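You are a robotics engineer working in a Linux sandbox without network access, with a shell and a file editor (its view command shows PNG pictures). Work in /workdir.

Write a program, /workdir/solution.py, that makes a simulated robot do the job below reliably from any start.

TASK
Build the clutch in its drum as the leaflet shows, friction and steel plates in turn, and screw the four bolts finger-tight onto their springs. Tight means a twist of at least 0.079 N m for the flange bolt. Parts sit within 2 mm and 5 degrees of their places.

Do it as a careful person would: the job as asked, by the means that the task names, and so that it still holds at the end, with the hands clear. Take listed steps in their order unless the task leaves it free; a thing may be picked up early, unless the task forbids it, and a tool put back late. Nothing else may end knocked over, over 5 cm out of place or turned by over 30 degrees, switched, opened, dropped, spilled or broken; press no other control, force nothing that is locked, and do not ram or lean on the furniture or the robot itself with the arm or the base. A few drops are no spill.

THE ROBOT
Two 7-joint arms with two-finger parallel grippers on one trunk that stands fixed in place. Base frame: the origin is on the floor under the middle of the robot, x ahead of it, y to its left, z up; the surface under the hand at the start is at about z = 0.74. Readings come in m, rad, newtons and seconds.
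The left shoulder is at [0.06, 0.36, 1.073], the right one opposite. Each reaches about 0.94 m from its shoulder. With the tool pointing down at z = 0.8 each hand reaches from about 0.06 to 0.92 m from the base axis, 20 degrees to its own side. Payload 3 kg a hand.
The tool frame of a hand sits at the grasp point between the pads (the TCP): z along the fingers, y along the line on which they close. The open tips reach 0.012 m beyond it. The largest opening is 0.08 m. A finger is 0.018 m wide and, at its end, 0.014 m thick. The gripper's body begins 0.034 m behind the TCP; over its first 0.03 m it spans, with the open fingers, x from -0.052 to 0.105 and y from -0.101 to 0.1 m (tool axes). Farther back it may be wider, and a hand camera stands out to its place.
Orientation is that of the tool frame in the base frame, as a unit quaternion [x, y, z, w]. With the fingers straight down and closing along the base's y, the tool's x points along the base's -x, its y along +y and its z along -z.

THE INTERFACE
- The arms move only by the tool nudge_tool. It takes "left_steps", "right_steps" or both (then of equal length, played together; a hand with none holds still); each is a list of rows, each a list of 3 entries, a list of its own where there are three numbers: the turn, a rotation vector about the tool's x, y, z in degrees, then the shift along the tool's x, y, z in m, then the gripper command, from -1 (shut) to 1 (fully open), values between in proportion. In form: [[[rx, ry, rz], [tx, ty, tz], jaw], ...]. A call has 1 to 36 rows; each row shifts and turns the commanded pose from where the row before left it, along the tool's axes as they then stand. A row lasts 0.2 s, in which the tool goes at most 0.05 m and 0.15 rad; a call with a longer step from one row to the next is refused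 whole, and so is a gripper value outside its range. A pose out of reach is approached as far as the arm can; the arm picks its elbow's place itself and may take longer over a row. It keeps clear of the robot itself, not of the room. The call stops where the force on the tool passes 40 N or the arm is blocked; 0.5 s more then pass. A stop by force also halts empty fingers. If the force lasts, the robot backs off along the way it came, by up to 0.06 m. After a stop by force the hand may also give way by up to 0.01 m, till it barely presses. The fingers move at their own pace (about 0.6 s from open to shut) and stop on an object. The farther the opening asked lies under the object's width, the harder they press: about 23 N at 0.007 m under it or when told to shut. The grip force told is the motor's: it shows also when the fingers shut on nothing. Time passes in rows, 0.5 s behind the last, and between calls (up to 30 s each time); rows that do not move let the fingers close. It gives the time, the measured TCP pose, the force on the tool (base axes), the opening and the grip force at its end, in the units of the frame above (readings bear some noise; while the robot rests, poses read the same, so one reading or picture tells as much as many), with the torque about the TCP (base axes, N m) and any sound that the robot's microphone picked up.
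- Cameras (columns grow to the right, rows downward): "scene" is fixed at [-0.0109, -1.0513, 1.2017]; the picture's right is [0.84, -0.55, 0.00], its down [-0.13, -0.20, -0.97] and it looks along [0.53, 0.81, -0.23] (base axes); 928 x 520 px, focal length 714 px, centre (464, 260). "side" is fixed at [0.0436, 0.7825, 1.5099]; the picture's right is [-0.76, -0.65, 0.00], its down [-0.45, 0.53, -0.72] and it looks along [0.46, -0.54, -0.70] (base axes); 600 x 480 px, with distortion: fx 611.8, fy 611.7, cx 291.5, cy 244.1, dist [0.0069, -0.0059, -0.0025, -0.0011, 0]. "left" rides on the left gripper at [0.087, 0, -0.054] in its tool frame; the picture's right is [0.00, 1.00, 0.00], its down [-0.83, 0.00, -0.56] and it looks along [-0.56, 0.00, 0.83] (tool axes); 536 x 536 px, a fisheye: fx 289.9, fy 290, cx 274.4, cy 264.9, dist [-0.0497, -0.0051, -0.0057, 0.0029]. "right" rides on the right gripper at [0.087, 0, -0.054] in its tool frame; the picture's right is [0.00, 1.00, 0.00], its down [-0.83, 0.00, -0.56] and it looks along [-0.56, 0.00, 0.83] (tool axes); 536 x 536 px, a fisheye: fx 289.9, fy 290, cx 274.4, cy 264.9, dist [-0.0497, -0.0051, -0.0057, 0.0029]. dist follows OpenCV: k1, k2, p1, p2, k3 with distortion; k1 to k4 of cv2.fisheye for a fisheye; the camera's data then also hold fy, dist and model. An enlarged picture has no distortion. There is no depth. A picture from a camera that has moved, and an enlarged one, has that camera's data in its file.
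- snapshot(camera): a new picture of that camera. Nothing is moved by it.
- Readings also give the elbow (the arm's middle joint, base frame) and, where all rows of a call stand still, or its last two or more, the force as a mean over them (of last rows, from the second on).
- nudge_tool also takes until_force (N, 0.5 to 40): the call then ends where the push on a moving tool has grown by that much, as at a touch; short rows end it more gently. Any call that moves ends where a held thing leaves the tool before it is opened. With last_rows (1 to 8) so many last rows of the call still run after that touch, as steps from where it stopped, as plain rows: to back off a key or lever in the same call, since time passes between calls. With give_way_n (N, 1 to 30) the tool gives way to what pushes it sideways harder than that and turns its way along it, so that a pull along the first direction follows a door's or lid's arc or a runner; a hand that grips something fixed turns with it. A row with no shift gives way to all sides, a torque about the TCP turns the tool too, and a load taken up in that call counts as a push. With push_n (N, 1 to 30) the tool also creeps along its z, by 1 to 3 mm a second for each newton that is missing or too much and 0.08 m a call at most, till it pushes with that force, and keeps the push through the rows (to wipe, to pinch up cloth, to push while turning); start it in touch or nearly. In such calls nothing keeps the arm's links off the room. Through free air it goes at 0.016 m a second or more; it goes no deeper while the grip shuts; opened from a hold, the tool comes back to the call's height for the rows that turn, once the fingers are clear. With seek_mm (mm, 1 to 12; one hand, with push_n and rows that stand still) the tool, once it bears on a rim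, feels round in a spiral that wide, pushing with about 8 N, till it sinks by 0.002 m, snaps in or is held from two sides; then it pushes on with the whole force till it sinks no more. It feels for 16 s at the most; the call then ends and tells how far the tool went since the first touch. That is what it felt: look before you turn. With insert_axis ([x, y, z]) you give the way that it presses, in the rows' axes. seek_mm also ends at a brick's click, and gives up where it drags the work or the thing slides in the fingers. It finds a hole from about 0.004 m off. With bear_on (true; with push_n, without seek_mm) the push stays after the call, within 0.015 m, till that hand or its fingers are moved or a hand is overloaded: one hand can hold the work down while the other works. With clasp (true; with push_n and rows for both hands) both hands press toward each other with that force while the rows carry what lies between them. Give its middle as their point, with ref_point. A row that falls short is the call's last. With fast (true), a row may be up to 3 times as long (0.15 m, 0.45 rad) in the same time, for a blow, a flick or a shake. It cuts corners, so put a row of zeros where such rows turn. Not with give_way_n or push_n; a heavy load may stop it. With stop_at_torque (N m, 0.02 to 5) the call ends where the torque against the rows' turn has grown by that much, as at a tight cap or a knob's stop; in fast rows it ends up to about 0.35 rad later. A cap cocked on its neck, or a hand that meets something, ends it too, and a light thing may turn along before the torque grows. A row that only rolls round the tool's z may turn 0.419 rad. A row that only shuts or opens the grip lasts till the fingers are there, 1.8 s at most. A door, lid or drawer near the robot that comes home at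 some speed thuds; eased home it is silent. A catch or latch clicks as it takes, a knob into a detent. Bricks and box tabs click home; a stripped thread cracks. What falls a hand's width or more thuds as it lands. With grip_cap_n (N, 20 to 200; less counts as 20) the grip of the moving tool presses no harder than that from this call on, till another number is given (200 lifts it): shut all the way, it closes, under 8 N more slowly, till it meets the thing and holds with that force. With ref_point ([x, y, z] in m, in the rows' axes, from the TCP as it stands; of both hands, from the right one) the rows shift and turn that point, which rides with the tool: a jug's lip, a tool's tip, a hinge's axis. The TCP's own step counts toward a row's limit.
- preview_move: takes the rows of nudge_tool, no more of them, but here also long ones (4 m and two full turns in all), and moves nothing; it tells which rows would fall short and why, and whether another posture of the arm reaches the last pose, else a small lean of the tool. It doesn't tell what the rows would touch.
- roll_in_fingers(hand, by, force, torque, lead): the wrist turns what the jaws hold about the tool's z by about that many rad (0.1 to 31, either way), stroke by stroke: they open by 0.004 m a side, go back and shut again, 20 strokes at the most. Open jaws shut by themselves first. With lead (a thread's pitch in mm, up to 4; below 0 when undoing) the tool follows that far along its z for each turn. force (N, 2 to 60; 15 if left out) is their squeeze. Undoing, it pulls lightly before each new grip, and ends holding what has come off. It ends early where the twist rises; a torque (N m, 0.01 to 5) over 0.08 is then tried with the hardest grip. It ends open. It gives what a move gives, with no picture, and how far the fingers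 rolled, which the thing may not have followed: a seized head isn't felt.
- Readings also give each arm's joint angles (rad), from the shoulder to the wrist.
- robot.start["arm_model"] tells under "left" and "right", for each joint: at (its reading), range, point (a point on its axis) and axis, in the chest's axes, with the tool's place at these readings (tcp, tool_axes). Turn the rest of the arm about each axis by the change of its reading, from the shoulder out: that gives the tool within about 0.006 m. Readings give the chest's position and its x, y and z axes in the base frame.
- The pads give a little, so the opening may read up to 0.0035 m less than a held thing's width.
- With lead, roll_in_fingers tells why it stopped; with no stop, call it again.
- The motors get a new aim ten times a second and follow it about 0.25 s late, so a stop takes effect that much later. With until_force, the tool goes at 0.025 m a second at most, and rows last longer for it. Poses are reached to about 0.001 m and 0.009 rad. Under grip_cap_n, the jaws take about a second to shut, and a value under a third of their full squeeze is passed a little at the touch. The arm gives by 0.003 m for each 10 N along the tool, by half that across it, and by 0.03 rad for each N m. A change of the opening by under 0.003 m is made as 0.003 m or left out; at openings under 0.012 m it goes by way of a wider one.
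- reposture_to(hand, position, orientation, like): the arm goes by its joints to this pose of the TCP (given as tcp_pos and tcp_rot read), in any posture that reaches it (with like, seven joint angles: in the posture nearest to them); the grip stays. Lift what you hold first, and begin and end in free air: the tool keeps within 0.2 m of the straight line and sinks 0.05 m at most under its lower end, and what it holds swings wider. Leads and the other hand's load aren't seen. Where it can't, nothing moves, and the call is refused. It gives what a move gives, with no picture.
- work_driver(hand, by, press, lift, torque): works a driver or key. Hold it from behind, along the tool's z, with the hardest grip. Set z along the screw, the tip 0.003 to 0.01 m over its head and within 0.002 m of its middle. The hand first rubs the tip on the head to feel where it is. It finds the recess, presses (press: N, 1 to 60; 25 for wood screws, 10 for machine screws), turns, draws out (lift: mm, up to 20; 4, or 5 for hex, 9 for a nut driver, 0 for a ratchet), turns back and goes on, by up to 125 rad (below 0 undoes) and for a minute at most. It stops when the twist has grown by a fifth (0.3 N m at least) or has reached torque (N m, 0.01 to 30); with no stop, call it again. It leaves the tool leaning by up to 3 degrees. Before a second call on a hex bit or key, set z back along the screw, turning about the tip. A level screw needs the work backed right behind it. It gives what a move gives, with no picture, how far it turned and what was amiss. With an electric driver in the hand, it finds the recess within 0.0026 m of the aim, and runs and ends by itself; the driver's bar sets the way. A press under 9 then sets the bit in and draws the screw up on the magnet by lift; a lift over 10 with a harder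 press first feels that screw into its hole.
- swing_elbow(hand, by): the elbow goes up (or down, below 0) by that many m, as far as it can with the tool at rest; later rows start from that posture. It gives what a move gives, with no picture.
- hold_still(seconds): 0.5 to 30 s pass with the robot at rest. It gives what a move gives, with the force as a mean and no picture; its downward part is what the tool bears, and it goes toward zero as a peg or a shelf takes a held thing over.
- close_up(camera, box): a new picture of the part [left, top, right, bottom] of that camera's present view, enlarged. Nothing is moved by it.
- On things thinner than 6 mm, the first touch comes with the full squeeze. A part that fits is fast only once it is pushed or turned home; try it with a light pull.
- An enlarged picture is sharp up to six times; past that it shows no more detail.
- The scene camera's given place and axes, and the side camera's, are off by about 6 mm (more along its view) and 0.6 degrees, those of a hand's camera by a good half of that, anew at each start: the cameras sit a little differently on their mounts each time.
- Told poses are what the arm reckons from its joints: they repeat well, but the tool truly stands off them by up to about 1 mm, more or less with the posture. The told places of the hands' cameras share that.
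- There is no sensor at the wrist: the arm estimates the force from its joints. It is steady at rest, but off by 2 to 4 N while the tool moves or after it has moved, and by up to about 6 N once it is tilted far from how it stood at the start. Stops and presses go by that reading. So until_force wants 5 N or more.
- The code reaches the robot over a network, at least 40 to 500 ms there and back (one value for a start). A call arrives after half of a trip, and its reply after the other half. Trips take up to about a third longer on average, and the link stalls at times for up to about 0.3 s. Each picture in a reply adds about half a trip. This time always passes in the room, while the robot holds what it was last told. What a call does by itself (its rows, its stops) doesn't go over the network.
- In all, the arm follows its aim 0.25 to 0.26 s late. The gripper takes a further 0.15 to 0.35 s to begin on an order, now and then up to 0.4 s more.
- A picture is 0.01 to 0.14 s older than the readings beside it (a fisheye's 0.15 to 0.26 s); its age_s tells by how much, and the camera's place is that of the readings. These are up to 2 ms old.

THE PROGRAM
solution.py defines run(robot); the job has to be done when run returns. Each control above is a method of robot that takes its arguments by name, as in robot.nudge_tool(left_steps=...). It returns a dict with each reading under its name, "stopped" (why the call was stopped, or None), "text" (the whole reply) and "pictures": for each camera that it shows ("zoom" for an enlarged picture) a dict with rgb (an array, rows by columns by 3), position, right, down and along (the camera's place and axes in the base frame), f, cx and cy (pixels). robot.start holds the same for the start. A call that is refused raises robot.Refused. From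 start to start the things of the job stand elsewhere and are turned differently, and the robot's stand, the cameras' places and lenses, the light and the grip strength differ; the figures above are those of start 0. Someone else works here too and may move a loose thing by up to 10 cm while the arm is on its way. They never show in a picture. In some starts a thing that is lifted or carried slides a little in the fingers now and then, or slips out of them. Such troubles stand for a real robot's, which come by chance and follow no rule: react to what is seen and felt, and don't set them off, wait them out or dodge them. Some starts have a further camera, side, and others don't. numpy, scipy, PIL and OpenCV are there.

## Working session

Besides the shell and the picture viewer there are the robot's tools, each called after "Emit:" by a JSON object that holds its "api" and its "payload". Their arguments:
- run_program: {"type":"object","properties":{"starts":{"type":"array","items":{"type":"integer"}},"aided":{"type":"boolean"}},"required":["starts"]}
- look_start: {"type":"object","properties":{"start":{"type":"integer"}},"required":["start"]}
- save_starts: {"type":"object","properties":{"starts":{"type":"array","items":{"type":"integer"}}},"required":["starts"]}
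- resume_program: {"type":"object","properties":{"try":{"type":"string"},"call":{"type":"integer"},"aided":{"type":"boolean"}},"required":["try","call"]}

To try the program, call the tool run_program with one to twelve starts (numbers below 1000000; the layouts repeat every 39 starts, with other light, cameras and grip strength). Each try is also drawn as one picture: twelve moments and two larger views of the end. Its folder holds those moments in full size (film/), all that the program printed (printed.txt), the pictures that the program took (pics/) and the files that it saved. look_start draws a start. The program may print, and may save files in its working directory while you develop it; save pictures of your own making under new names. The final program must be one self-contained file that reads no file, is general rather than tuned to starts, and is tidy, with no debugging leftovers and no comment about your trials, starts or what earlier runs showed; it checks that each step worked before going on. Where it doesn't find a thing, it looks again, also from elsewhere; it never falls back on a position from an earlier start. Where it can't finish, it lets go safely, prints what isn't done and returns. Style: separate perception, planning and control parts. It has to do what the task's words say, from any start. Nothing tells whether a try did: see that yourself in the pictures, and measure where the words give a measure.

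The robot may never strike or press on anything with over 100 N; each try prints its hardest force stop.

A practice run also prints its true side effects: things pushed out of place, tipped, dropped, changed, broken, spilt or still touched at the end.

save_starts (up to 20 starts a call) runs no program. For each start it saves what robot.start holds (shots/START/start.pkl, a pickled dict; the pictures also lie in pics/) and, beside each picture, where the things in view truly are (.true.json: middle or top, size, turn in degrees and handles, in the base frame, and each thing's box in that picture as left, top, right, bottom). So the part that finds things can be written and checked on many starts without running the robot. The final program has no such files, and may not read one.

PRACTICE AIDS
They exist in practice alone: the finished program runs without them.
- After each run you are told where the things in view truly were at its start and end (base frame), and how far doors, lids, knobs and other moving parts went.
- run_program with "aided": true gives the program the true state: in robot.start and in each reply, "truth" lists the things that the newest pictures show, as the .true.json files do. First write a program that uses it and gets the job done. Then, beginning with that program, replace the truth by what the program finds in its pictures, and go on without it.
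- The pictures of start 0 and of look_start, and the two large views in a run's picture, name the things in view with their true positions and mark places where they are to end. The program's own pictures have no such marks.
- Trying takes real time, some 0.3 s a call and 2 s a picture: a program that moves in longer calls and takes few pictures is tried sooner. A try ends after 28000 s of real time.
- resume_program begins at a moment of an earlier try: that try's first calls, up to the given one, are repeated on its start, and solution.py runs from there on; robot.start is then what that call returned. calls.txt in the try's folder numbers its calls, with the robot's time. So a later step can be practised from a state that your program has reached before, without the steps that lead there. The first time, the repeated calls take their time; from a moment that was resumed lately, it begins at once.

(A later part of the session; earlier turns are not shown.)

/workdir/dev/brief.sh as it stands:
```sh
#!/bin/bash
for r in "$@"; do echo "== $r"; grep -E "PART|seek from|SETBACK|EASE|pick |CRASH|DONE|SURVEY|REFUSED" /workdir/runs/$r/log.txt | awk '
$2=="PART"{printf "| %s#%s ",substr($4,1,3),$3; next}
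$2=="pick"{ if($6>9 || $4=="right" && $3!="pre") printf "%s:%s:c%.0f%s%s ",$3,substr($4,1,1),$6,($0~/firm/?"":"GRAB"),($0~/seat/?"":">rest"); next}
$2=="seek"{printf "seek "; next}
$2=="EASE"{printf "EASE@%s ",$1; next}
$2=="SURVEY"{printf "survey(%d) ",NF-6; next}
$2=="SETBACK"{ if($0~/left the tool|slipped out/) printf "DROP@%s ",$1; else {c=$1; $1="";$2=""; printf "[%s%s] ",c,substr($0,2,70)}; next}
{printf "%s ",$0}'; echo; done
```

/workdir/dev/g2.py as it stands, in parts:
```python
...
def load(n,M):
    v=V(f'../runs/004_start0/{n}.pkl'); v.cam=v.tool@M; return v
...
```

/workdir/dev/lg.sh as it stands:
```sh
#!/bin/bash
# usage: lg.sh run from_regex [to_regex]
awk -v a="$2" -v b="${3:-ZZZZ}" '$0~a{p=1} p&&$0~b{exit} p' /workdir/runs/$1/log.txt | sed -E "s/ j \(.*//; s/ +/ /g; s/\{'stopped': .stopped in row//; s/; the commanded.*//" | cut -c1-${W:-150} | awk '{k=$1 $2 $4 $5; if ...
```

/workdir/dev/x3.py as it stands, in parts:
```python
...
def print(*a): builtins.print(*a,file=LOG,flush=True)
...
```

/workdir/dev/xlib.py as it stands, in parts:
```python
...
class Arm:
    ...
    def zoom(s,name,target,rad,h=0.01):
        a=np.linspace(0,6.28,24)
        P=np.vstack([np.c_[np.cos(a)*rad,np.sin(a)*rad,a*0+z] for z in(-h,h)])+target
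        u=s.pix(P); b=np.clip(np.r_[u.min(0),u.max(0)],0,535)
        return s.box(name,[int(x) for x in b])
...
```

```bash
cd /workdir; cat src/f_control.py; cat dev/mkstate.py; cat build.sh
```

```text
# ======================================================================================
# Control: moving an arm, gripping, and taking pictures with its camera
# ======================================================================================

class Setback(Exception):
    """A step did not work out; the scene has to be looked at again."""


class Arm:
    """One arm with its gripper and its camera."""

    def __init__(self, robot, side):
        self.robot, self.side = robot, side
        self.reach = Reach(robot.start, side)
        self.lens = robot.start["pictures"][side]
        self.mount, self.untwisted, self.table_colour = CAMERA_MOUNT, False, None
        self.reading = robot.start
        self.opening, self.cramped = 80.0, False

    def call(self, control, **arguments):
        try:
            return getattr(self.robot, control)(**arguments)
        except self.robot.Refused as refusal:
            raise Setback(f"{control} was refused: {refusal}") from refusal

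    def read(self, name):
        return np.array(self.reading[f"{self.side}_{name}"])

    @property
    def pose(self):
        pose = shift(1000 * self.read("tcp_pos"))
        pose[:3, :3] = Rotation.from_quat(self.read("tcp_rot")).as_matrix()
        return pose

    @property
    def gap(self):
        return 1000 * float(self.read("finger_gap"))

    def rows(self, poses):
        steps = [inverse(a) @ b for a, b in zip([self.pose] + poses, poses)]
        return [[rotation_of(step).tolist(), (place(step) / 1000).tolist(), self.opening / 40 - 1] for step in steps]

    def follow(self, poses, **options):
        """Goes through the poses, one to a row; gives the reason for a stop, if there was one."""
        rows = self.rows(poses)
        for first in range(0, len(rows), 36):
            self.reading = self.call("nudge_tool", **{f"{self.side}_steps": rows[first:first + 36]}, **options)
            if "left the tool" in (self.reading["stopped"] or ""):
                raise Setback(f"a part slipped out of the {self.side} hand")
            if self.reading["stopped"]:
                return self.reading["stopped"]
        return None

    def move(self, *goals, pace=1.0):
        """Goes straight from goal to goal through free air, and checks that it arrived."""
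        poses = [pose for a, b in zip((self.pose,) + goals, goals) for pose in self.reach.glide(a, b, pace)]
        stop = self.follow(poses + 2 * poses[-1:])
        miss = inverse(goals[-1]) @ self.pose
        if stop or length(place(miss)) > 12 or length(rotation_of(miss)) > 5:
            self.cramped = "force" not in (stop or "")
            raise Setback(f"the {self.side} arm did not arrive: {stop or 'it fell short'}")

    def unwind(self, height):
        """Takes the hand up to that height, and the arm back to the posture it started in."""
        self.follow(self.reach.glide(self.pose, at_height(self.pose, max(height, self.pose[2, 3])), 0.5))
        readings = {"position": "tcp_pos", "orientation": "tcp_rot", "like": "joint angles"}
        posture = {argument: list(self.robot.start[f"{self.side}_{name}"]) for argument, name in readings.items()}
        self.cramped = False
        self.reading = self.call("reposture_to", hand=self.side, **posture)

    def feel_to(self, goal, force=7):
        """Goes slowly towards the goal, and stops at a touch."""
        self.follow(self.reach.glide(self.pose, goal, 0.12), until_force=force)

    def seek(self, radius):
        """Lets the held part feel for its hole, straight down."""
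        self.follow([self.pose] * 3, push_n=8, seek_mm=radius, insert_axis=(-self.pose[2, :3]).tolist())

    def screw(self, torque, pitch):
        """Turns a bolt with the fingers for a while; gives the turns made, and the twist that stopped them."""
        self.reading = self.call("roll_in_fingers", hand=self.side, by=31, force=40, torque=torque, lead=pitch)
        self.opening, stop = self.gap, self.reading["stopped"] or ""
        if "nothing" in stop or "force" in stop:
            raise Setback("the fingers lost the bolt")
        slip = re.search(r"at about ([\d.]+) N m", stop)
        twist = float(slip[1]) if slip else torque * ("torque asked" in stop)
        return self.reading.get("fingers rolled", 0) / (2 * np.pi), twist

    def trim(self, goal, tolerance=0.25):
        """Works the hand onto the goal with a dying wobble, which overcomes the friction in the joints."""
        wobble = [shift((1 - k / 9) * polar(1.8, 120 * k, (-1) ** k)) for k in range(10)]
        for _ in range(3):
            miss = inverse(goal) @ self.pose
            if length(place(miss)) < tolerance and length(rotation_of(miss)) < 2 * tolerance:
                return
            self.follow([step @ goal for step in wobble] + [goal] * 2)

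    def set_opening(self, opening):
        self.opening = float(np.clip(opening, 0, 80))
        self.follow([self.pose] * 3)

    def holds_something(self):
        self.set_opening(0)
        return self.gap > 1.2

    def lens_pixels(self, points):
        seen = carry(inverse(self.pose @ self.mount), points)
        off_axis = np.arctan2(length(seen[:, :2], axis=1), seen[:, 2])
        bent = off_axis * np.polyval(np.r_[self.lens["dist"][::-1], 1], off_axis ** 2)
        return unit(seen[:, :2]) * bent[:, None] * self.lens["f"] + (self.lens["cx"], self.lens["cy"])

    def look(self, points):
        """An enlarged view that takes in the points."""
        pixels = self.lens_pixels(points).clip(8, np.array(self.lens["rgb"].shape[1::-1]) - 9)
        box = np.r_[pixels.min(0) - 4, pixels.max(0) + 4].round().astype(int).tolist()
        picture = self.call("close_up", camera=self.side, box=box)["pictures"]["zoom"]
        tool = self.pose
        axes = np.c_[picture["right"], picture["down"], picture["along"]]
        tool[:3, :3] = Rotation.from_matrix(axes @ CAMERA_MOUNT[:3, :3].T).as_matrix()
        return View(picture, tool, self.mount, self.gap, self.table_colour)

    def calibrate(self):
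        """Finds how the camera sits on the hand, by looking at the fingers."""
        self.mount, views = CAMERA_MOUNT, []
        for opening in (30, 80):
            self.set_opening(opening)
            for finger in np.split(finger_edges(self.gap)[:, :3], 2):
                views.append(self.look(carry(self.pose, (finger[:, None] + grid(7, 7, 7, 7)).reshape(-1, 3))))
        mount, support = find_mount(views)
        if support < 0.4:
            raise Setback(f"the {self.side} camera does not show its fingers")
        self.mount = mount
# usage: mkstate.py run call [extra code] -> dev/st.py
import sys,glob
d=sorted(glob.glob(f'/workdir/runs/{sys.argv[1]}'))[0]; n=int(sys.argv[2])
open('/workdir/dev/st.py','w').write(f"_STATE=({n},{open(f'{d}/state{n}.pkl','rb').read()!r})\n"+'\n'.join(sys.argv[3:])+'\n')
#!/bin/bash
# usage: build.sh [extra dev files]
cd /workdir; cat src/[a-y]_*.py "$@" > solution.py; python -m py_compile solution.py && wc -l solution.py
```

```bash
cd /workdir; dev/brief.sh 021_start11 022_start50; python - <<'E'
import json,glob,numpy as np,os
from PIL import Image
d='runs/032_start259985/pics/'
fs=sorted(glob.glob(d+'*_zoom.json'),key=lambda f:int(os.path.basename(f).split('_')[0]))
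P=np.array([.697,.118,.75])
for f in fs:
    j=json.load(open(f)); im=Image.open(f[:-4]+'png'); w,h=im.size
    R=np.c_[j['right'],j['down'],j['along']]; c=np.array(j['position'])
    ray=R@np.array([(w/2-j['cx'])/j['f'],(h/2-j['cy'])/j['f'],1]); t=(0.75-c[2])/ray[2]; q=c+t*ray
    n=int(os.path.basename(f).split('_')[0])
    if np.linalg.norm(q-P)<0.04 and w/j['f']*t<0.12: print(n,(q*1000).round(),(c*1000).round(),round(w/j['f']*t*1000),end=' | ')
E
```

```text
== 021_start11
survey(18) | hub#0 spr:l:c15>rest | fri#1 | ste#2 | fri#3 | ste#4 | fri#5 | ste#6 ste:l:c10 | fri#7 | lif#8 lif:l:c36GRAB>rest lif:l:c27>rest [c342 the left arm did not arrive: it fell short] [c344 the left arm did not arrive: it fell short] [c346 the left arm did not arrive: it fell short] [c348 the left arm did not arrive: it fell short] [c349 the left arm did not arrive: it fell short] c349 DONE left 10 t 924.60 
== 022_start50
survey(18) | hub#0 | fri#1 | ste#2 | fri#3 | ste#4 | fri#5 | ste#6 [c226 forced] survey(12) | ste#6 EASE@c315 | fri#7 | lif#8 lif:l:c36GRAB>rest lif:l:c26>rest | pre#9 pre:r:c10>rest [c451 forced] survey(9) | pre#9 | spr#10 spr:l:c13 | spr#11 | spr#12 | spr#13 [c602 the spring cannot be brought to the drum] survey(5) | spr#13 spr:l:c15 | bol#14 | bol#15 | bol#16 bol:r:c19 [c743 forced] survey(2) | bol#16 bol:l:c30GRAB>rest bol:l:c19 seek | bol#17 bol:l:c32GRAB>rest bol:l:c17 [c882 forced] survey(1) | bol#17 bol:l:c21 c964 DONE left 0 t 3133.10 
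78 [697. 127. 750.] [622.  81. 888.] 70 | 80 [698. 126. 750.] [622. 176. 888.] 71 | 329 [702. 122. 750.] [744. 167. 905.] 70 | 331 [702. 127. 750.] [745.  71. 904.] 71 | 333 [697. 121. 750.] [731. 173. 861.] 45 | 381 [692. 134. 750.] [648.  79. 913.] 74 | 383 [694. 120. 750.] [647. 174. 914.] 65 | 385 [683. 107. 750.] [646. 161. 905.] 71 | 387 [685. 110. 750.] [645.  64. 904.] 68 | 390 [699. 120. 750.] [755.  85. 904.] 61 | 392 [701. 119. 750.] [722. 175. 903.] 65 | 394 [699. 114. 750.] [764. 114. 838.] 41 | 443 [694. 107. 750.] [614. 160. 887.] 64 | 445 [693. 113. 750.] [614.  66. 887.] 63 | 447 [686. 110. 750.] [612.  64. 886.] 69 | 449 [686. 111. 750.] [610. 159. 885.] 70 | 452 [697. 109. 750.] [685.  16. 819.] 50 | 504 [695. 117. 750.] [622.  70. 888.] 71 | 507 [696. 116. 750.] [620. 167. 888.] 70 | 509 [702. 121. 750.] [682. 177. 901.] 67 | 511 [703. 122. 750.] [766. 131. 900.] 63 | 514 [690. 113. 750.] [593. 132. 836.] 49 | 560 [718. 113. 750.] [673.  32. 887.] 59 | 562 [720. 105. 750.] [624. 114. 887.] 70 | 568 [681. 121. 750.] [639.  73. 905.] 65 | 570 [681. 115. 750.] [641. 168. 904.] 67 | 573 [703. 121. 750.] [764. 140. 904.] 65 | 575 [704. 119. 750.] [676. 174. 903.] 69 | 577 [701. 117. 750.] [723. 198. 840.] 50 | 624 [691. 110. 750.] [616.  67. 886.] 68 | 626 [690. 111. 750.] [616. 162. 885.] 70 | 628 [691. 109. 750.] [618. 160. 886.] 70 | 630 [692. 108. 750.] [618.  65. 886.] 68 | 673 [691. 111. 750.] [617.  66. 886.] 68 | 676 [691. 111. 750.] [618. 162. 886.] 70 | 678 [699. 106. 750.] [636. 119. 902.] 64 | 680 [698. 109. 750.] [698.  45. 903.] 60 | 682 [702. 119. 750.] [737. 194. 840.] 48 | 730 [692. 113. 750.] [618.  69. 885.] 68 | 732 [691. 114. 750.] [618. 164. 885.] 69 | 735 [702. 108. 750.] [636.  95. 902.] 70 | 737 [699. 108. 750.] [721.  46. 902.] 66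 | 739 [703. 107. 750.] [707.  28. 842.] 47 | 786 [689. 106. 750.] [614.  63. 885.] 67 | 788 [688. 106. 750.] [614. 158. 884.] 69 | 794 [691. 105. 750.] [626.  49. 886.] 68 | 796 [691. 105. 750.] [609. 143. 885.] 70 | 843 [689. 111. 750.] [615. 160. 885.] 69 | 845 [689. 110. 750.] [615.  64. 886.] 69 | 849 [709. 116. 750.] [749.  64. 903.] 66 | 851 [709. 110. 750.] [749. 158. 904.] 65 | 853 [708. 112. 750.] [772. 110. 829.] 39 | 
```

```bash
cd /workdir; python - <<'E'
from PIL import Image,ImageDraw
ns=[80,331,333,383,392,394,445,449,452,507,511,514,562,575,577,626,630,680,682,737,739,796,851,853]
W=Image.new('RGB',(6*300,4*270))
for i,n in enumerate(ns):
    im=Image.open(f'runs/032_start259985/pics/{n:03d}_zoom.png').convert('RGB'); im.thumbnail((300,270)); ImageDraw.Draw(im).text((3,3),str(n),fill=(255,255,0)); W.paste(im,(i%6*300,i//6*270))
W.save('/tmp/m.png')
E
sed -n 328,345p runs/032_start259985/calls.txt; W=220 dev/lg.sh 021_start11 "PART 8" | head -50;  W=220 dev/lg.sh 022_start50 "PART 8" "PART 9"
```

```text
328 949.7 s close_up
329 961.0 s nudge_tool
330 961.2 s close_up
331 964.0 s nudge_tool
332 964.2 s close_up
333 976.9 s nudge_tool
334 977.1 s close_up
335 979.8 s nudge_tool
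336 980.1 s close_up
337 1005.5 s nudge_tool
338 1005.8 s close_up
339 1008.6 s nudge_tool
340 1008.9 s close_up
341 1023.6 s nudge_tool
342 1024.0 s close_up
343 1026.7 s nudge_tool
344 1026.9 s close_up
345 1064.7 s nudge_tool
c290 PART 8 lifter pin t 742.50 cpu 148.90
c295 fit 181 lifter [93, 94] (708.3 122.1 746.2 -161.3 77.2) s 0.60 err(-0.7 -0.1 -1.0) T77
c295 pick lif left cost 36.00 grasp 23.74 w 16.95 (689.3 119.2 759.6 0.0 0.0) -> (371.2 180.7 760.0 0.0 0.0)
c297 fit 182 lifter [95] (707.5 122.3 746.4 -161.3 77.2) s 0.93 err(-1.5 0.2 -0.8) T77
c300 feel l miss (0.2 0.2 1.4) F (-1.1 0.3 2.9)
c302 held gap 6.60
c304 feel l miss (-0.4 0.3 1.1) F (-0.1 -1.0 2.0)
c304 let go (389.8 183.8 744.7 -161.1 77.2) tool (0.3 0.4)
c311 fit 185 lifter [96, 97] (388.2 186.6 750.8 -161.5 108.2) s 0.66 err(-0.6 -0.3 -0.3) T108
c311 pick lif left cost 26.51 grasp 8.00 w 18 firm (377.3 183.0 755.5 18.4 28.2) -> (386.3 180.0 754.6 -0.0 28.0)
c314 fit 186 lifter [98] (388.5 186.7 751.2 -161.6 108.0) s 0.85 err(-0.2 -0.2 0.2) T108
c317 feel l miss (0.4 -0.0 -0.5) F (-0.3 -1.3 -0.9)
c319 held gap 16.60
c321 fit 187 lifter [99] (387.8 179.8 767.3 0.3 50.9) s 0.94 err(-0.3 -0.3 0.5) T51
c321 slid (-0.0 -0.0 0.4 -0.0 0.9 -0.3)
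c324 ! nudge_tool  3 (left hand): the force on the tool changed by as much as was asked
c324 feel l miss (0.2 0.2 0.9) F (-1.7 0.2 1.7)
c324 let go (388.9 180.2 742.9 -0.2 51.8) tool (-0.1 27.3)
c332 fit 190 lifter [100, 101] (389.0 180.1 742.5 -180.0 49.4) s 0.66 err(0.2 0.1 -0.1) T50
c332 pick lif left cost 3.68 grasp 0.42 w 7.90 firm seat (369.6 180.1 759.6 -180.0 44.4) -> (795.9 200.2 816.3 0.2 5.0)
c334 fit 191 lifter [102] (389.0 180.3 742.0 -179.9 49.5) s 0.78 err(0.1 0.2 -0.6) T50
c338 feel l miss (-0.9 -0.4 0.4) F (-0.7 -0.2 -1.2)
c340 held gap 7.00
c342 SETBACK the left arm did not arrive: it fell short
c344 SETBACK the left arm did not arrive: it fell short
c346 SETBACK the left arm did not arrive: it fell short
c348 SETBACK the left arm did not arrive: it fell short
c349 SETBACK the left arm did not arrive: it fell short
c349 DONE left 10 t 924.60
c354 PART 8 lifter pin t 916.00 cpu 232.78
c359 fit 296 lifter [129, 130] (708.5 121.8 746.6 -161.7 77.5) s 0.71 err(-0.5 -0.2 -0.6) T78
c359 pick lif left cost 36.12 grasp 22.99 w 17.96 (704.2 121.2 760.0 -150.0 15.0) -> (373.5 60.5 760.8 0.0 15.0)
c362 fit 297 lifter [131] (708.5 121.9 747.2 -161.5 77.7) s 0.75 err(-0.5 -0.2 -0.1) T78
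c365 feel l miss (-0.2 0.1 0.4) F (-0.1 0.3 0.7)
c367 held gap 16.00
c370 ! nudge_tool  8 (left hand): the force on the tool changed by as much as was asked
c370 feel l miss (-0.2 -0.9 2.1) F (-2.5 -0.9 1.5)
c370 let go (369.3 61.2 746.5 -11.3 77.0) tool (-0.2 14.3)
c378 fit 310 lifter [132, 133] (374.7 60.2 751.1 -8.3 108.2) s 0.59 err(-0.2 -0.1 0.0) T108
c378 pick lif left cost 26.03 grasp 8.50 w 18 firm (383.8 58.5 756.8 -10.5 48.2) -> (411.7 -80.0 754.1 0.0 8.0)
c381 fit 311 lifter [134] (374.9 59.8 752.3 -8.1 108.4) s 0.79 err(0.1 -0.4 1.2) T108
c384 feel l miss (-0.3 0.0 -0.1) F (-2.8 0.2 1.6)
c386 held gap 16.50
c388 fit 312 lifter [135] (412.2 -79.6 769.3 0.1 51.5) s 0.75 err(-0.6 -0.6 0.4) T51
c388 slid (0.3 -0.1 -0.4 0.1 -0.3 -0.3)
c391 feel l miss (0.5 -0.2 0.6) F (-2.4 -0.3 1.4)
c391 let go (411.9 -80.2 743.3 0.1 51.8) tool (-0.3 7.6)
c398 fit 325 lifter [136, 137] (412.4 -80.1 742.8 0.4 50.5) s 0.51 err(0.4 0.1 0.1) T50
c398 pick lif left cost 3.35 grasp 0.42 w 7.90 firm seat (432.2 -79.7 759.6 1.2 45.7) -> (796.6 199.9 817.1 0.2 5.0)
c400 fit 326 lifter [138] (412.0 -80.0 742.7 0.3 50.6) s 0.84 err(0.1 0.1 -0.0) T50
c404 feel l miss (0.7 -0.1 0.0) F (-2.4 -1.5 2.3)
c406 held gap 6.70
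c408 fit 327 lifter [139] (798.3 199.0 806.4 0.1 0.4) s 0.83 err(0.3 -0.1 0.4) T0
c408 slid (-0.4 0.1 0.3 -0.6 -0.2 0.1)
c409 fit 328 drum [140] (797.3 199.8 740.8 0.2 0.0) s 0.72 
c409 play 0.06 -0.07 -90.34
c413 feel l miss (0.2 -0.2 1.5) F (-0.4 1.2 1.5)
c413 let go (797.6 199.6 791.9 0.2 0.2) tool (0.2 5.1)
c420 fit 329 lifter [141, 142] (797.1 199.5 792.3 0.2 0.1) s 0.80 err(0.1 -0.5 1.3) T0
c420 seated True
```

View /tmp/m.png

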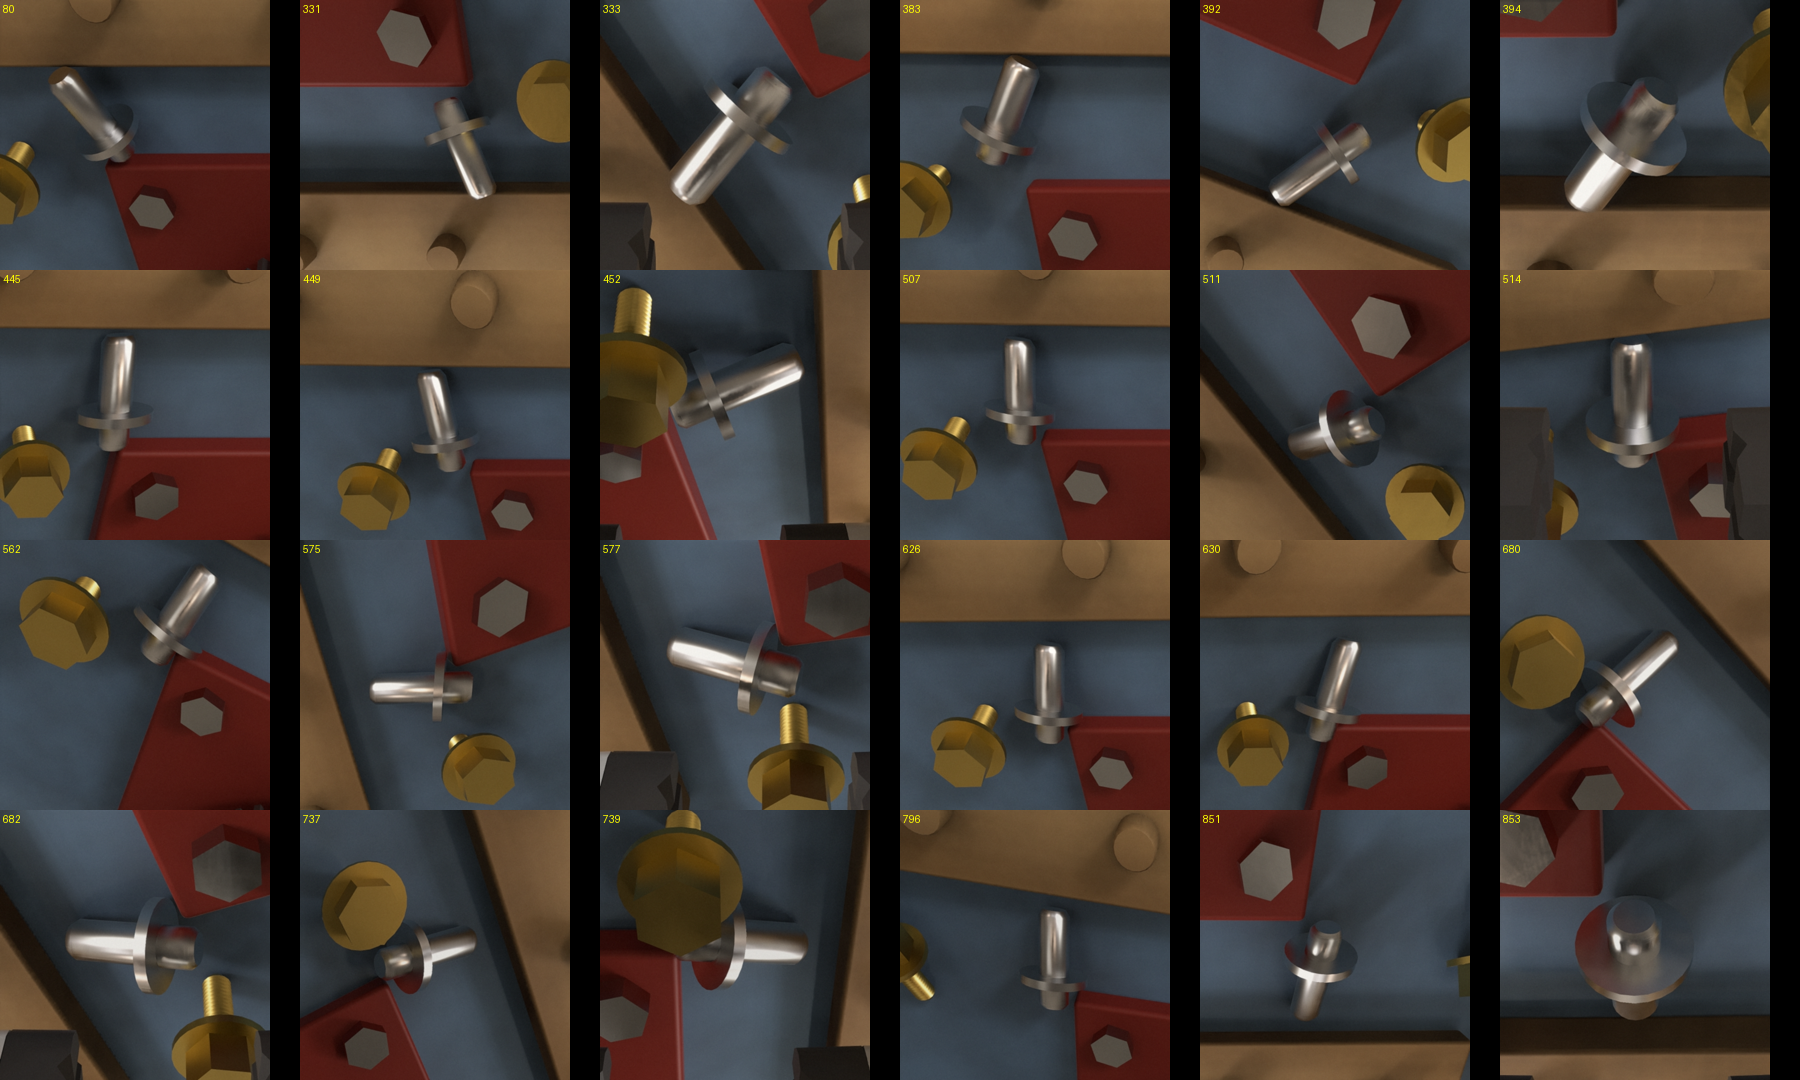

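```bash
cd /workdir; python - <<'E'
import glob,os
L=[l.split() for l in open('runs/032_start259985/calls.txt')]
cu=[int(l[0]) for l in L if l[3]=='close_up']
ps=sorted(int(os.path.basename(f).split('_')[0]) for f in glob.glob('runs/032_start259985/pics/*_zoom.json'))
print(len(cu),len(ps))
m=dict(zip(ps,cu))
for p in (333,394,452,514,577,682,739,853):
    c=m[p]; print(p,c,' '.join(f"{l[0]}:{l[3][:2]}@{l[1]}" for l in L[c-1:c+9]))
E
nproc; uptime
```

```text
448 448
333 293 293:cl@892.0 294:nu@895.6 295:nu@897.8 296:nu@899.5 297:nu@901.7 298:nu@903.8 299:nu@905.1 300:nu@912.5 301:cl@912.7 302:cl@913.1
394 350 350:cl@1101.5 351:nu@1105.0 352:nu@1108.2 353:nu@1110.4 354:nu@1112.1 355:nu@1114.3 356:nu@1116.5 357:nu@1117.8 358:nu@1126.2 359:nu@1127.8
452 405 405:cl@1299.3 406:nu@1302.9 407:nu@1306.0 408:nu@1309.1 409:nu@1311.3 410:nu@1313.1 411:nu@1315.3 412:nu@1317.4 413:nu@1318.8 414:nu@1324.7
514 464 464:cl@1521.6 465:nu@1525.1 466:nu@1527.3 467:nu@1529.0 468:nu@1531.0 469:nu@1533.1 470:nu@1534.5 471:nu@1539.9 472:cl@1540.2 473:cl@1540.6
577 525 525:cl@1740.5 526:nu@1744.1 527:nu@1747.2 528:nu@1749.5 529:nu@1751.3 530:nu@1753.3 531:nu@1755.4 532:nu@1756.8 533:nu@1762.9 534:cl@1763.1
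682 627 627:cl@2082.2 628:nu@2085.8 629:nu@2088.9 630:nu@2092.1 631:nu@2094.5 632:nu@2096.2 633:nu@2098.4 634:nu@2100.6 635:nu@2101.9 636:nu@2108.4
739 682 682:cl@2282.5 683:nu@2286.1 684:nu@2289.2 685:nu@2291.4 686:nu@2293.2 687:nu@2295.4 688:nu@2297.5 689:nu@2298.9 690:nu@2304.8 691:cl@2305.1
853 793 793:cl@2680.7 794:nu@2684.2 795:nu@2686.4 796:nu@2688.1 797:nu@2690.0 798:nu@2698.4 799:nu@2702.8 800:nu@2705.2 801:nu@2707.1 802:nu@2708.9
2
 18:18:52 up 18:30,  0 users,  load average: 0.04, 0.03, 0.07
```

```bash
cd /workdir; cp solution.py /tmp/solution_032.py; rm -rf /tmp/src032; cp -r src /tmp/src032; cat > solution.py <<'E'
def run(robot):
    s = robot.start
    print({k: s[k] for k in s if k.startswith('left') and 'joint' not in k and 'elbow' not in k})
    robot.close_up(camera='left', box=[195, 300, 355, 460])
    from scipy.spatial.transform import Rotation
    up = (Rotation.from_quat(s['left_tcp_rot']).as_matrix()[2] * 0.005).tolist()
    r = robot.nudge_tool(left_steps=[[[0, 0, 0], up, -1]] * 8)
    print(r['stopped'], r['left_finger_gap'])
    robot.close_up(camera='left', box=[195, 300, 355, 460])
E
```

```text
(no output)
```

Emit:
{"api": "resume_program", "payload": {"try": "032_start259985", "call": 296}}

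```text
start 259985: the program ran to its end; ended at 903 s after 3 calls; force stops 0; side effects: cl lifter is still touched; picture: runs/033_start259985/film.png
truly, at the start (base frame, m): splined hub middle [0.617, 0.269, 0.763], turned -178.0 degrees; brown friction plate middle [0.649, 0.434, 0.758], turned -91.0 degrees; steel plate middle [0.641, -0.04, 0.758], turned -87.0 degrees; brown friction plate middle [0.652, 0.582, 0.758], turned -77.0 degrees; steel plate middle [0.636, -0.18, 0.758], turned -77.0 degrees; brown friction plate middle [0.801, 0.431, 0.758], turned -63.0 degrees; steel plate middle [0.793, -0.045, 0.758], turned -67.0 degrees; brown friction plate middle [0.804, 0.579, 0.758], turned -49.0 degrees; webbed pressure plate middle [0.782, -0.273, 0.758], turned 165.0 degrees; lifter pin middle [0.697, 0.118, 0.75], turned 129.0 degrees; blue spring middle [0.506, 0.128, 0.753], turned 31.0 degrees; blue spring middle [0.834, 0.127, 0.761], turned 11.0 degrees; blue spring middle [0.743, 0.304, 0.753], turned 152.0 degrees; blue spring middle [0.804, 0.306, 0.748], turned 1.0 degrees; flange bolt middle [0.716, 0.197, 0.762], turned -11.0 degrees; flange bolt middle [0.544, 0.403, 0.754], turned -48.0 degrees
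truly, at the end (base frame, m): splined hub middle [0.797, 0.2, 0.797], turned 180.0 degrees; brown friction plate middle [0.797, 0.2, 0.779], turned 1.0 degrees; steel plate middle [0.797, 0.2, 0.782], turned 0.0 degrees; brown friction plate middle [0.797, 0.2, 0.788], turned 0.0 degrees; steel plate middle [0.797, 0.2, 0.791], turned 0.0 degrees; brown friction plate middle [0.797, 0.2, 0.793], turned -135.0 degrees; steel plate middle [0.797, 0.2, 0.786], turned 30.0 degrees; brown friction plate middle [0.796, 0.2, 0.784], turned -135.0 degrees; webbed pressure plate middle [0.782, -0.273, 0.758], turned 165.0 degrees; lifter pin middle [0.692, 0.116, 0.785], turned 60.0 degrees; blue spring middle [0.506, 0.128, 0.753], turned 31.0 degrees; blue spring middle [0.42, -0.079, 0.753], turned 71.0 degrees; blue spring middle [0.743, 0.304, 0.753], turned 152.0 degrees; blue spring middle [0.804, 0.306, 0.748], turned 1.0 degrees; flange bolt middle [0.716, 0.197, 0.762], turned -11.0 degrees; flange bolt middle [0.544, 0.403, 0.754], turned -48.0 degrees
{'left_tcp_pos': [0.7014, 0.1193, 0.7666], 'left_tcp_rot': [0.858, 0.497, 0.112, -0.066], 'left_wrist_force': [-0.5, -1.8, 4.6], 'left_mean force': [-0.15, -1.94, 4.07], 'left_torque': [0.26, -0.2, -0.04], 'left_finger_gap': 0.0009, 'left_grasp_force': 32.9}
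None 0.0009
```

```bash
cd /workdir; cp /tmp/solution_032.py /tmp/keep.py; ls runs/033_start259985/pics; python - <<'E'
from PIL import Image
import glob
fs=sorted(glob.glob('runs/033_start259985/pics/*zoom.png'))[-2:]
W=Image.new('RGB',(1200,600))
for i,f in enumerate(fs):
    im=Image.open(f).convert('RGB'); im.thumbnail((600,600)); W.paste(im,(600*i,0))
W.save('/tmp/m.png')
E
grep -h -B3 "did not close" runs/0[2-3]*/log.txt | grep -E "did not close" | sort | uniq -c | sort -rn | head -20; grep -h "held gap" runs/0[2-3]*/log.txt | awk '{print $4}' | sort -n | uniq -c | head -12
```

```text
339_zoom.json
339_zoom.png
341_zoom.json
341_zoom.png
      1 c604 SETBACK the fingers did not close on the spring
      1 c449 SETBACK the fingers did not close on the spring
      1 c378 SETBACK the fingers did not close on the spring
      1 4.00
      1 4.20
     11 6.60
      5 6.70
     14 6.80
      4 6.90
     13 7.00
      1 7.10
      2 7.20
      1 8.90
      1 10.50
      2 10.60
```

View /tmp/m.png

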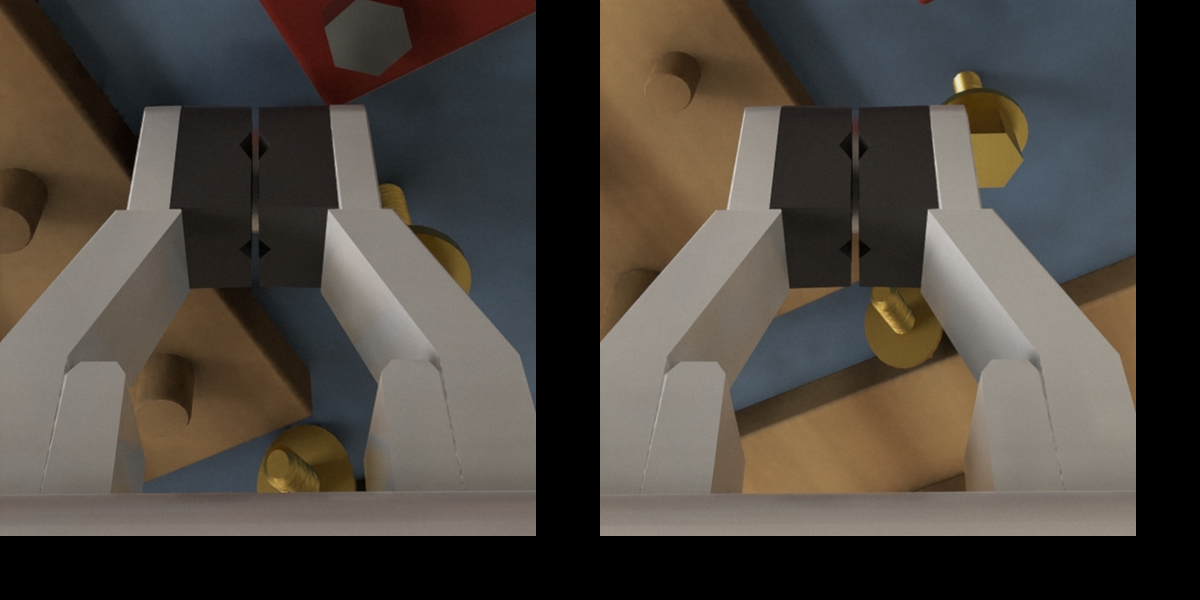

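```bash
cd /workdir; cat > solution.py <<'E'
def run(robot):
    from scipy.spatial.transform import Rotation
    s = robot.start
    still = lambda jaw, n=3: [[[0, 0, 0], [0, 0, 0], jaw]] * n
    print('held', [robot.nudge_tool(left_steps=still(-1))['left_finger_gap'] for _ in range(6)])
    up = (Rotation.from_quat(s['left_tcp_rot']).as_matrix()[2] * 0.01).tolist()
    robot.nudge_tool(left_steps=still(-0.8))
    robot.nudge_tool(left_steps=[[[0, 0, 0], up, -0.8]] * 8)
    for hand in ('left', 'right'):
        out = []
        for jaw in (-0.8, -0.6, -0.3, 0, 1, -0.8, -0.6, -0.3):
            robot.nudge_tool(**{hand + '_steps': still(jaw)})
            for _ in range(2):
                r = robot.nudge_tool(**{hand + '_steps': still(-1)})
                out.append(round(1000 * r[hand + '_finger_gap'], 2))
        print(hand, 'empty', out, r[hand + '_grasp_force'])
E
```

```text
(no output)
```

Emit:
{"api": "resume_program", "payload": {"try": "032_start259985", "call": 296}}

```text
start 259985: the program ran to its end; ended at 992 s after 56 calls; force stops 0; side effects: none; picture: runs/034_start259985/film.png
truly, at the start (base frame, m): splined hub middle [0.617, 0.269, 0.763], turned -178.0 degrees; brown friction plate middle [0.649, 0.434, 0.758], turned -91.0 degrees; steel plate middle [0.641, -0.04, 0.758], turned -87.0 degrees; brown friction plate middle [0.652, 0.582, 0.758], turned -77.0 degrees; steel plate middle [0.636, -0.18, 0.758], turned -77.0 degrees; brown friction plate middle [0.801, 0.431, 0.758], turned -63.0 degrees; steel plate middle [0.793, -0.045, 0.758], turned -67.0 degrees; brown friction plate middle [0.804, 0.579, 0.758], turned -49.0 degrees; webbed pressure plate middle [0.782, -0.273, 0.758], turned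 165.0 degrees; lifter pin middle [0.697, 0.118, 0.75], turned 129.0 degrees; blue spring middle [0.506, 0.128, 0.753], turned 31.0 degrees; blue spring middle [0.834, 0.127, 0.761], turned 11.0 degrees; blue spring middle [0.743, 0.304, 0.753], turned 152.0 degrees; blue spring middle [0.804, 0.306, 0.748], turned 1.0 degrees; flange bolt middle [0.716, 0.197, 0.762], turned -11.0 degrees; flange bolt middle [0.544, 0.403, 0.754], turned -48.0 degrees
truly, at the end (base frame, m): splined hub middle [0.797, 0.2, 0.797], turned 180.0 degrees; brown friction plate middle [0.797, 0.2, 0.779], turned 1.0 degrees; brown friction plate middle [0.797, 0.2, 0.788], turned 0.0 degrees; steel plate middle [0.797, 0.2, 0.791], turned 0.0 degrees; brown friction plate middle [0.797, 0.2, 0.793], turned -135.0 degrees; steel plate middle [0.797, 0.2, 0.786], turned 30.0 degrees; brown friction plate middle [0.796, 0.2, 0.784], turned -135.0 degrees; webbed pressure plate middle [0.782, -0.273, 0.758], turned 165.0 degrees; lifter pin middle [0.693, 0.115, 0.749], turned 59.0 degrees; blue spring middle [0.506, 0.128, 0.753], turned 31.0 degrees; blue spring middle [0.42, -0.079, 0.753], turned 71.0 degrees; blue spring middle [0.743, 0.304, 0.753], turned 152.0 degrees; blue spring middle [0.804, 0.306, 0.748], turned 1.0 degrees; flange bolt middle [0.716, 0.197, 0.762], turned -11.0 degrees; flange bolt middle [0.544, 0.403, 0.754], turned -48.0 degrees; flange bolt middle [0.711, 0.091, 0.754], turned 152.0 degrees
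held [0.0009, 0.0009, 0.0009, 0.0009, 0.0009, 0.0009]
left empty [0.0, 0.0, 0.0, 0.0, 0.0, 0.0, 0.0, 0.0, 0.0, 0.0, 0.0, 0.0, 0.0, 0.0, 0.0, 0.0] 25.3
right empty [0.0, 0.0, 0.0, 0.0, 0.0, 0.0, 0.0, 0.0, 0.0, 0.0, 0.0, 0.0, 0.0, 0.0, 0.0, 0.0] 25.4
```

```bash
cd /workdir; sed -i 's/return self.gap > 1.2/return self.gap > 0.3/' src/f_control.py; ./build.sh; python dev/lint.py; diff /tmp/solution_032.py solution.py; python -c "print(390011%39, 259985%39)"
```

```text
1985 solution.py
unused global run
long lines Counter()
no docstring: ['__init__', 'edges', 'edges', '__init__', 'colours', 'fit', 'better', '__init__', '__init__', 'cost']
1503c1503
<         return self.gap > 1.2
---
>         return self.gap > 0.3
11 11
```

Emit:
{"api": "run_program", "payload": {"starts": [259985,390011]}}

```text
start 259985: the program ran to its end; ended at 2664 s after 728 calls; force stops 0; side effects: none; picture: runs/035_start259985/film.png
truly, at the start (base frame, m): splined hub middle [0.617, 0.269, 0.763], turned -178.0 degrees; brown friction plate middle [0.649, 0.434, 0.758], turned -91.0 degrees; steel plate middle [0.641, -0.04, 0.758], turned -87.0 degrees; brown friction plate middle [0.652, 0.582, 0.758], turned -77.0 degrees; steel plate middle [0.636, -0.18, 0.758], turned -77.0 degrees; brown friction plate middle [0.801, 0.431, 0.758], turned -63.0 degrees; steel plate middle [0.793, -0.045, 0.758], turned -67.0 degrees; brown friction plate middle [0.804, 0.579, 0.758], turned -49.0 degrees; webbed pressure plate middle [0.782, -0.273, 0.758], turned 165.0 degrees; lifter pin middle [0.697, 0.118, 0.75], turned 129.0 degrees; blue spring middle [0.506, 0.128, 0.753], turned 31.0 degrees; blue spring middle [0.834, 0.127, 0.761], turned 11.0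 degrees; blue spring middle [0.743, 0.304, 0.753], turned 152.0 degrees; blue spring middle [0.804, 0.306, 0.748], turned 1.0 degrees; flange bolt middle [0.716, 0.197, 0.762], turned -11.0 degrees; flange bolt middle [0.544, 0.403, 0.754], turned -48.0 degrees
truly, at the end (base frame, m): splined hub middle [0.797, 0.2, 0.797], turned 180.0 degrees; brown friction plate middle [0.797, 0.2, 0.779], turned 0.0 degrees; steel plate middle [0.797, 0.2, 0.782], turned 0.0 degrees; brown friction plate middle [0.798, 0.199, 0.788], turned 0.0 degrees; steel plate middle [0.797, 0.2, 0.791], turned 0.0 degrees; brown friction plate middle [0.797, 0.2, 0.793], turned -135.0 degrees; steel plate middle [0.797, 0.2, 0.786], turned 30.0 degrees; brown friction plate middle [0.797, 0.2, 0.784], turned -135.0 degrees; webbed pressure plate middle [0.797, 0.2, 0.806], turned 89.0 degrees; lifter pin middle [0.797, 0.2, 0.804], turned -59.0 degrees; blue spring middle [0.778, 0.181, 0.817], turned 32.0 degrees; blue spring middle [0.816, 0.218, 0.817], turned 66.0 degrees; blue spring middle [0.816, 0.18, 0.817], turned -179.0 degrees; blue spring middle [0.778, 0.219, 0.817], turned -145.0 degrees; flange bolt middle [0.778, 0.181, 0.826], turned -70.0 degrees; flange bolt middle [0.778, 0.219, 0.826], turned -131.0 degrees
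Setback: the fingers did not close on the bolt.
The clutch is built and its four bolts are tight.

start 390011: the program ran to its end; ended at 3037 s after 813 calls; force stops 2, the hardest at 40 N; side effects: none; picture: runs/035_start390011/film.png
truly, at the start (base frame, m): splined hub middle [0.617, 0.27, 0.763], turned -178.0 degrees; brown friction plate middle [0.649, 0.434, 0.758], turned -91.0 degrees; steel plate middle [0.641, -0.04, 0.758], turned -87.0 degrees; brown friction plate middle [0.651, 0.582, 0.758], turned -77.0 degrees; steel plate middle [0.636, -0.18, 0.758], turned -77.0 degrees; brown friction plate middle [0.801, 0.431, 0.758], turned -63.0 degrees; steel plate middle [0.793, -0.045, 0.758], turned -67.0 degrees; brown friction plate middle [0.803, 0.579, 0.758], turned -49.0 degrees; webbed pressure plate middle [0.782, -0.272, 0.758], turned 165.0 degrees; lifter pin middle [0.697, 0.118, 0.75], turned 129.0 degrees; blue spring middle [0.506, 0.129, 0.753], turned 31.0 degrees; blue spring middle [0.834, 0.127, 0.761], turned 11.0 degrees; blue spring middle [0.743, 0.304, 0.753], turned 152.0 degrees; blue spring middle [0.804, 0.306, 0.748], turned 1.0 degrees; flange bolt middle [0.716, 0.197, 0.762], turned -11.0 degrees; flange bolt middle [0.544, 0.403, 0.754], turned -48.0 degrees
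truly, at the end (base frame, m): splined hub middle [0.797, 0.2, 0.797], turned 180.0 degrees; brown friction plate middle [0.797, 0.2, 0.779], turned 0.0 degrees; steel plate middle [0.797, 0.201, 0.782], turned 1.0 degrees; brown friction plate middle [0.797, 0.2, 0.788], turned 0.0 degrees; steel plate middle [0.797, 0.2, 0.791], turned 0.0 degrees; brown friction plate middle [0.797, 0.2, 0.793], turned -135.0 degrees; steel plate middle [0.798, 0.201, 0.786], turned 30.0 degrees; brown friction plate middle [0.797, 0.2, 0.784], turned -135.0 degrees; webbed pressure plate middle [0.797, 0.2, 0.806], turned 89.0 degrees; lifter pin middle [0.797, 0.2, 0.804], turned -30.0 degrees; blue spring middle [0.816, 0.219, 0.817], turned 30.0 degrees; blue spring middle [0.779, 0.182, 0.817], turned 72.0 degrees; blue spring middle [0.816, 0.181, 0.817], turned -175.0 degrees; blue spring middle [0.779, 0.219, 0.817], turned 179.0 degrees; flange bolt middle [0.778, 0.181, 0.826], turned -63.0 degrees; flange bolt middle [0.778, 0.22, 0.826], turned -133.0 degrees
Setback: the fingers met something on their way to the lifter pin.
Setback: a part slipped out of the left hand.
The clutch is built and its four bolts are tight.
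```

```bash
cd /workdir; python - <<'E'
import json,glob,numpy as np,os
from PIL import Image,ImageDraw
d='runs/035_start390011/'
L=[l.split() for l in open(d+'calls.txt')]
print([l for l in L if len(l)>4][:5])
cu=[int(l[0]) for l in L if l[3]=='close_up']
fs=sorted(glob.glob(d+'pics/*_zoom.json'),key=lambda f:int(os.path.basename(f).split('_')[0]))
P=np.array([.697,.118,.75]); sel=[]
for f,c0 in zip(fs,cu):
    j=json.load(open(f)); im=Image.open(f[:-4]+'png'); w,h=im.size
    R=np.c_[j['right'],j['down'],j['along']]; c=np.array(j['position'])
    ray=R@np.array([(w/2-j['cx'])/j['f'],(h/2-j['cy'])/j['f'],1]); t=(0.75-c[2])/ray[2]; q=c+t*ray
    if np.linalg.norm(q-P)<0.04 and w/j['f']*t<0.12:
        sel.append((c0,f))
        if w/j['f']*t<0.055: print(c0,' '.join(f"{l[0]}:{l[3][:2]}@{l[1]}" for l in L[c0-1:c0+11]))
W=Image.new('RGB',(6*300,3*270))
for i,(n,f) in enumerate(sel[:18]):
    im=Image.open(f[:-4]+'png').convert('RGB'); im.thumbnail((300,270)); ImageDraw.Draw(im).text((3,3),str(n),fill=(255,255,0)); W.paste(im,(i%6*300,i//6*270))
W.save('/tmp/m.png')
E
```

```text
[]
297 297:cl@887.1 298:nu@890.6 299:nu@892.6 300:nu@893.9 301:nu@896.0 302:nu@897.4 303:nu@902.7 304:cl@903.0 305:cl@903.4 306:nu@906.2 307:cl@906.4 308:cl@906.8
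353 353:cl@1075.1 354:nu@1078.6 355:nu@1080.8 356:nu@1082.5 357:nu@1084.5 358:nu@1092.8 359:nu@1099.2 360:nu@1101.5 361:nu@1103.9 362:nu@1105.7 363:nu@1110.7 364:nu@1112.6
```

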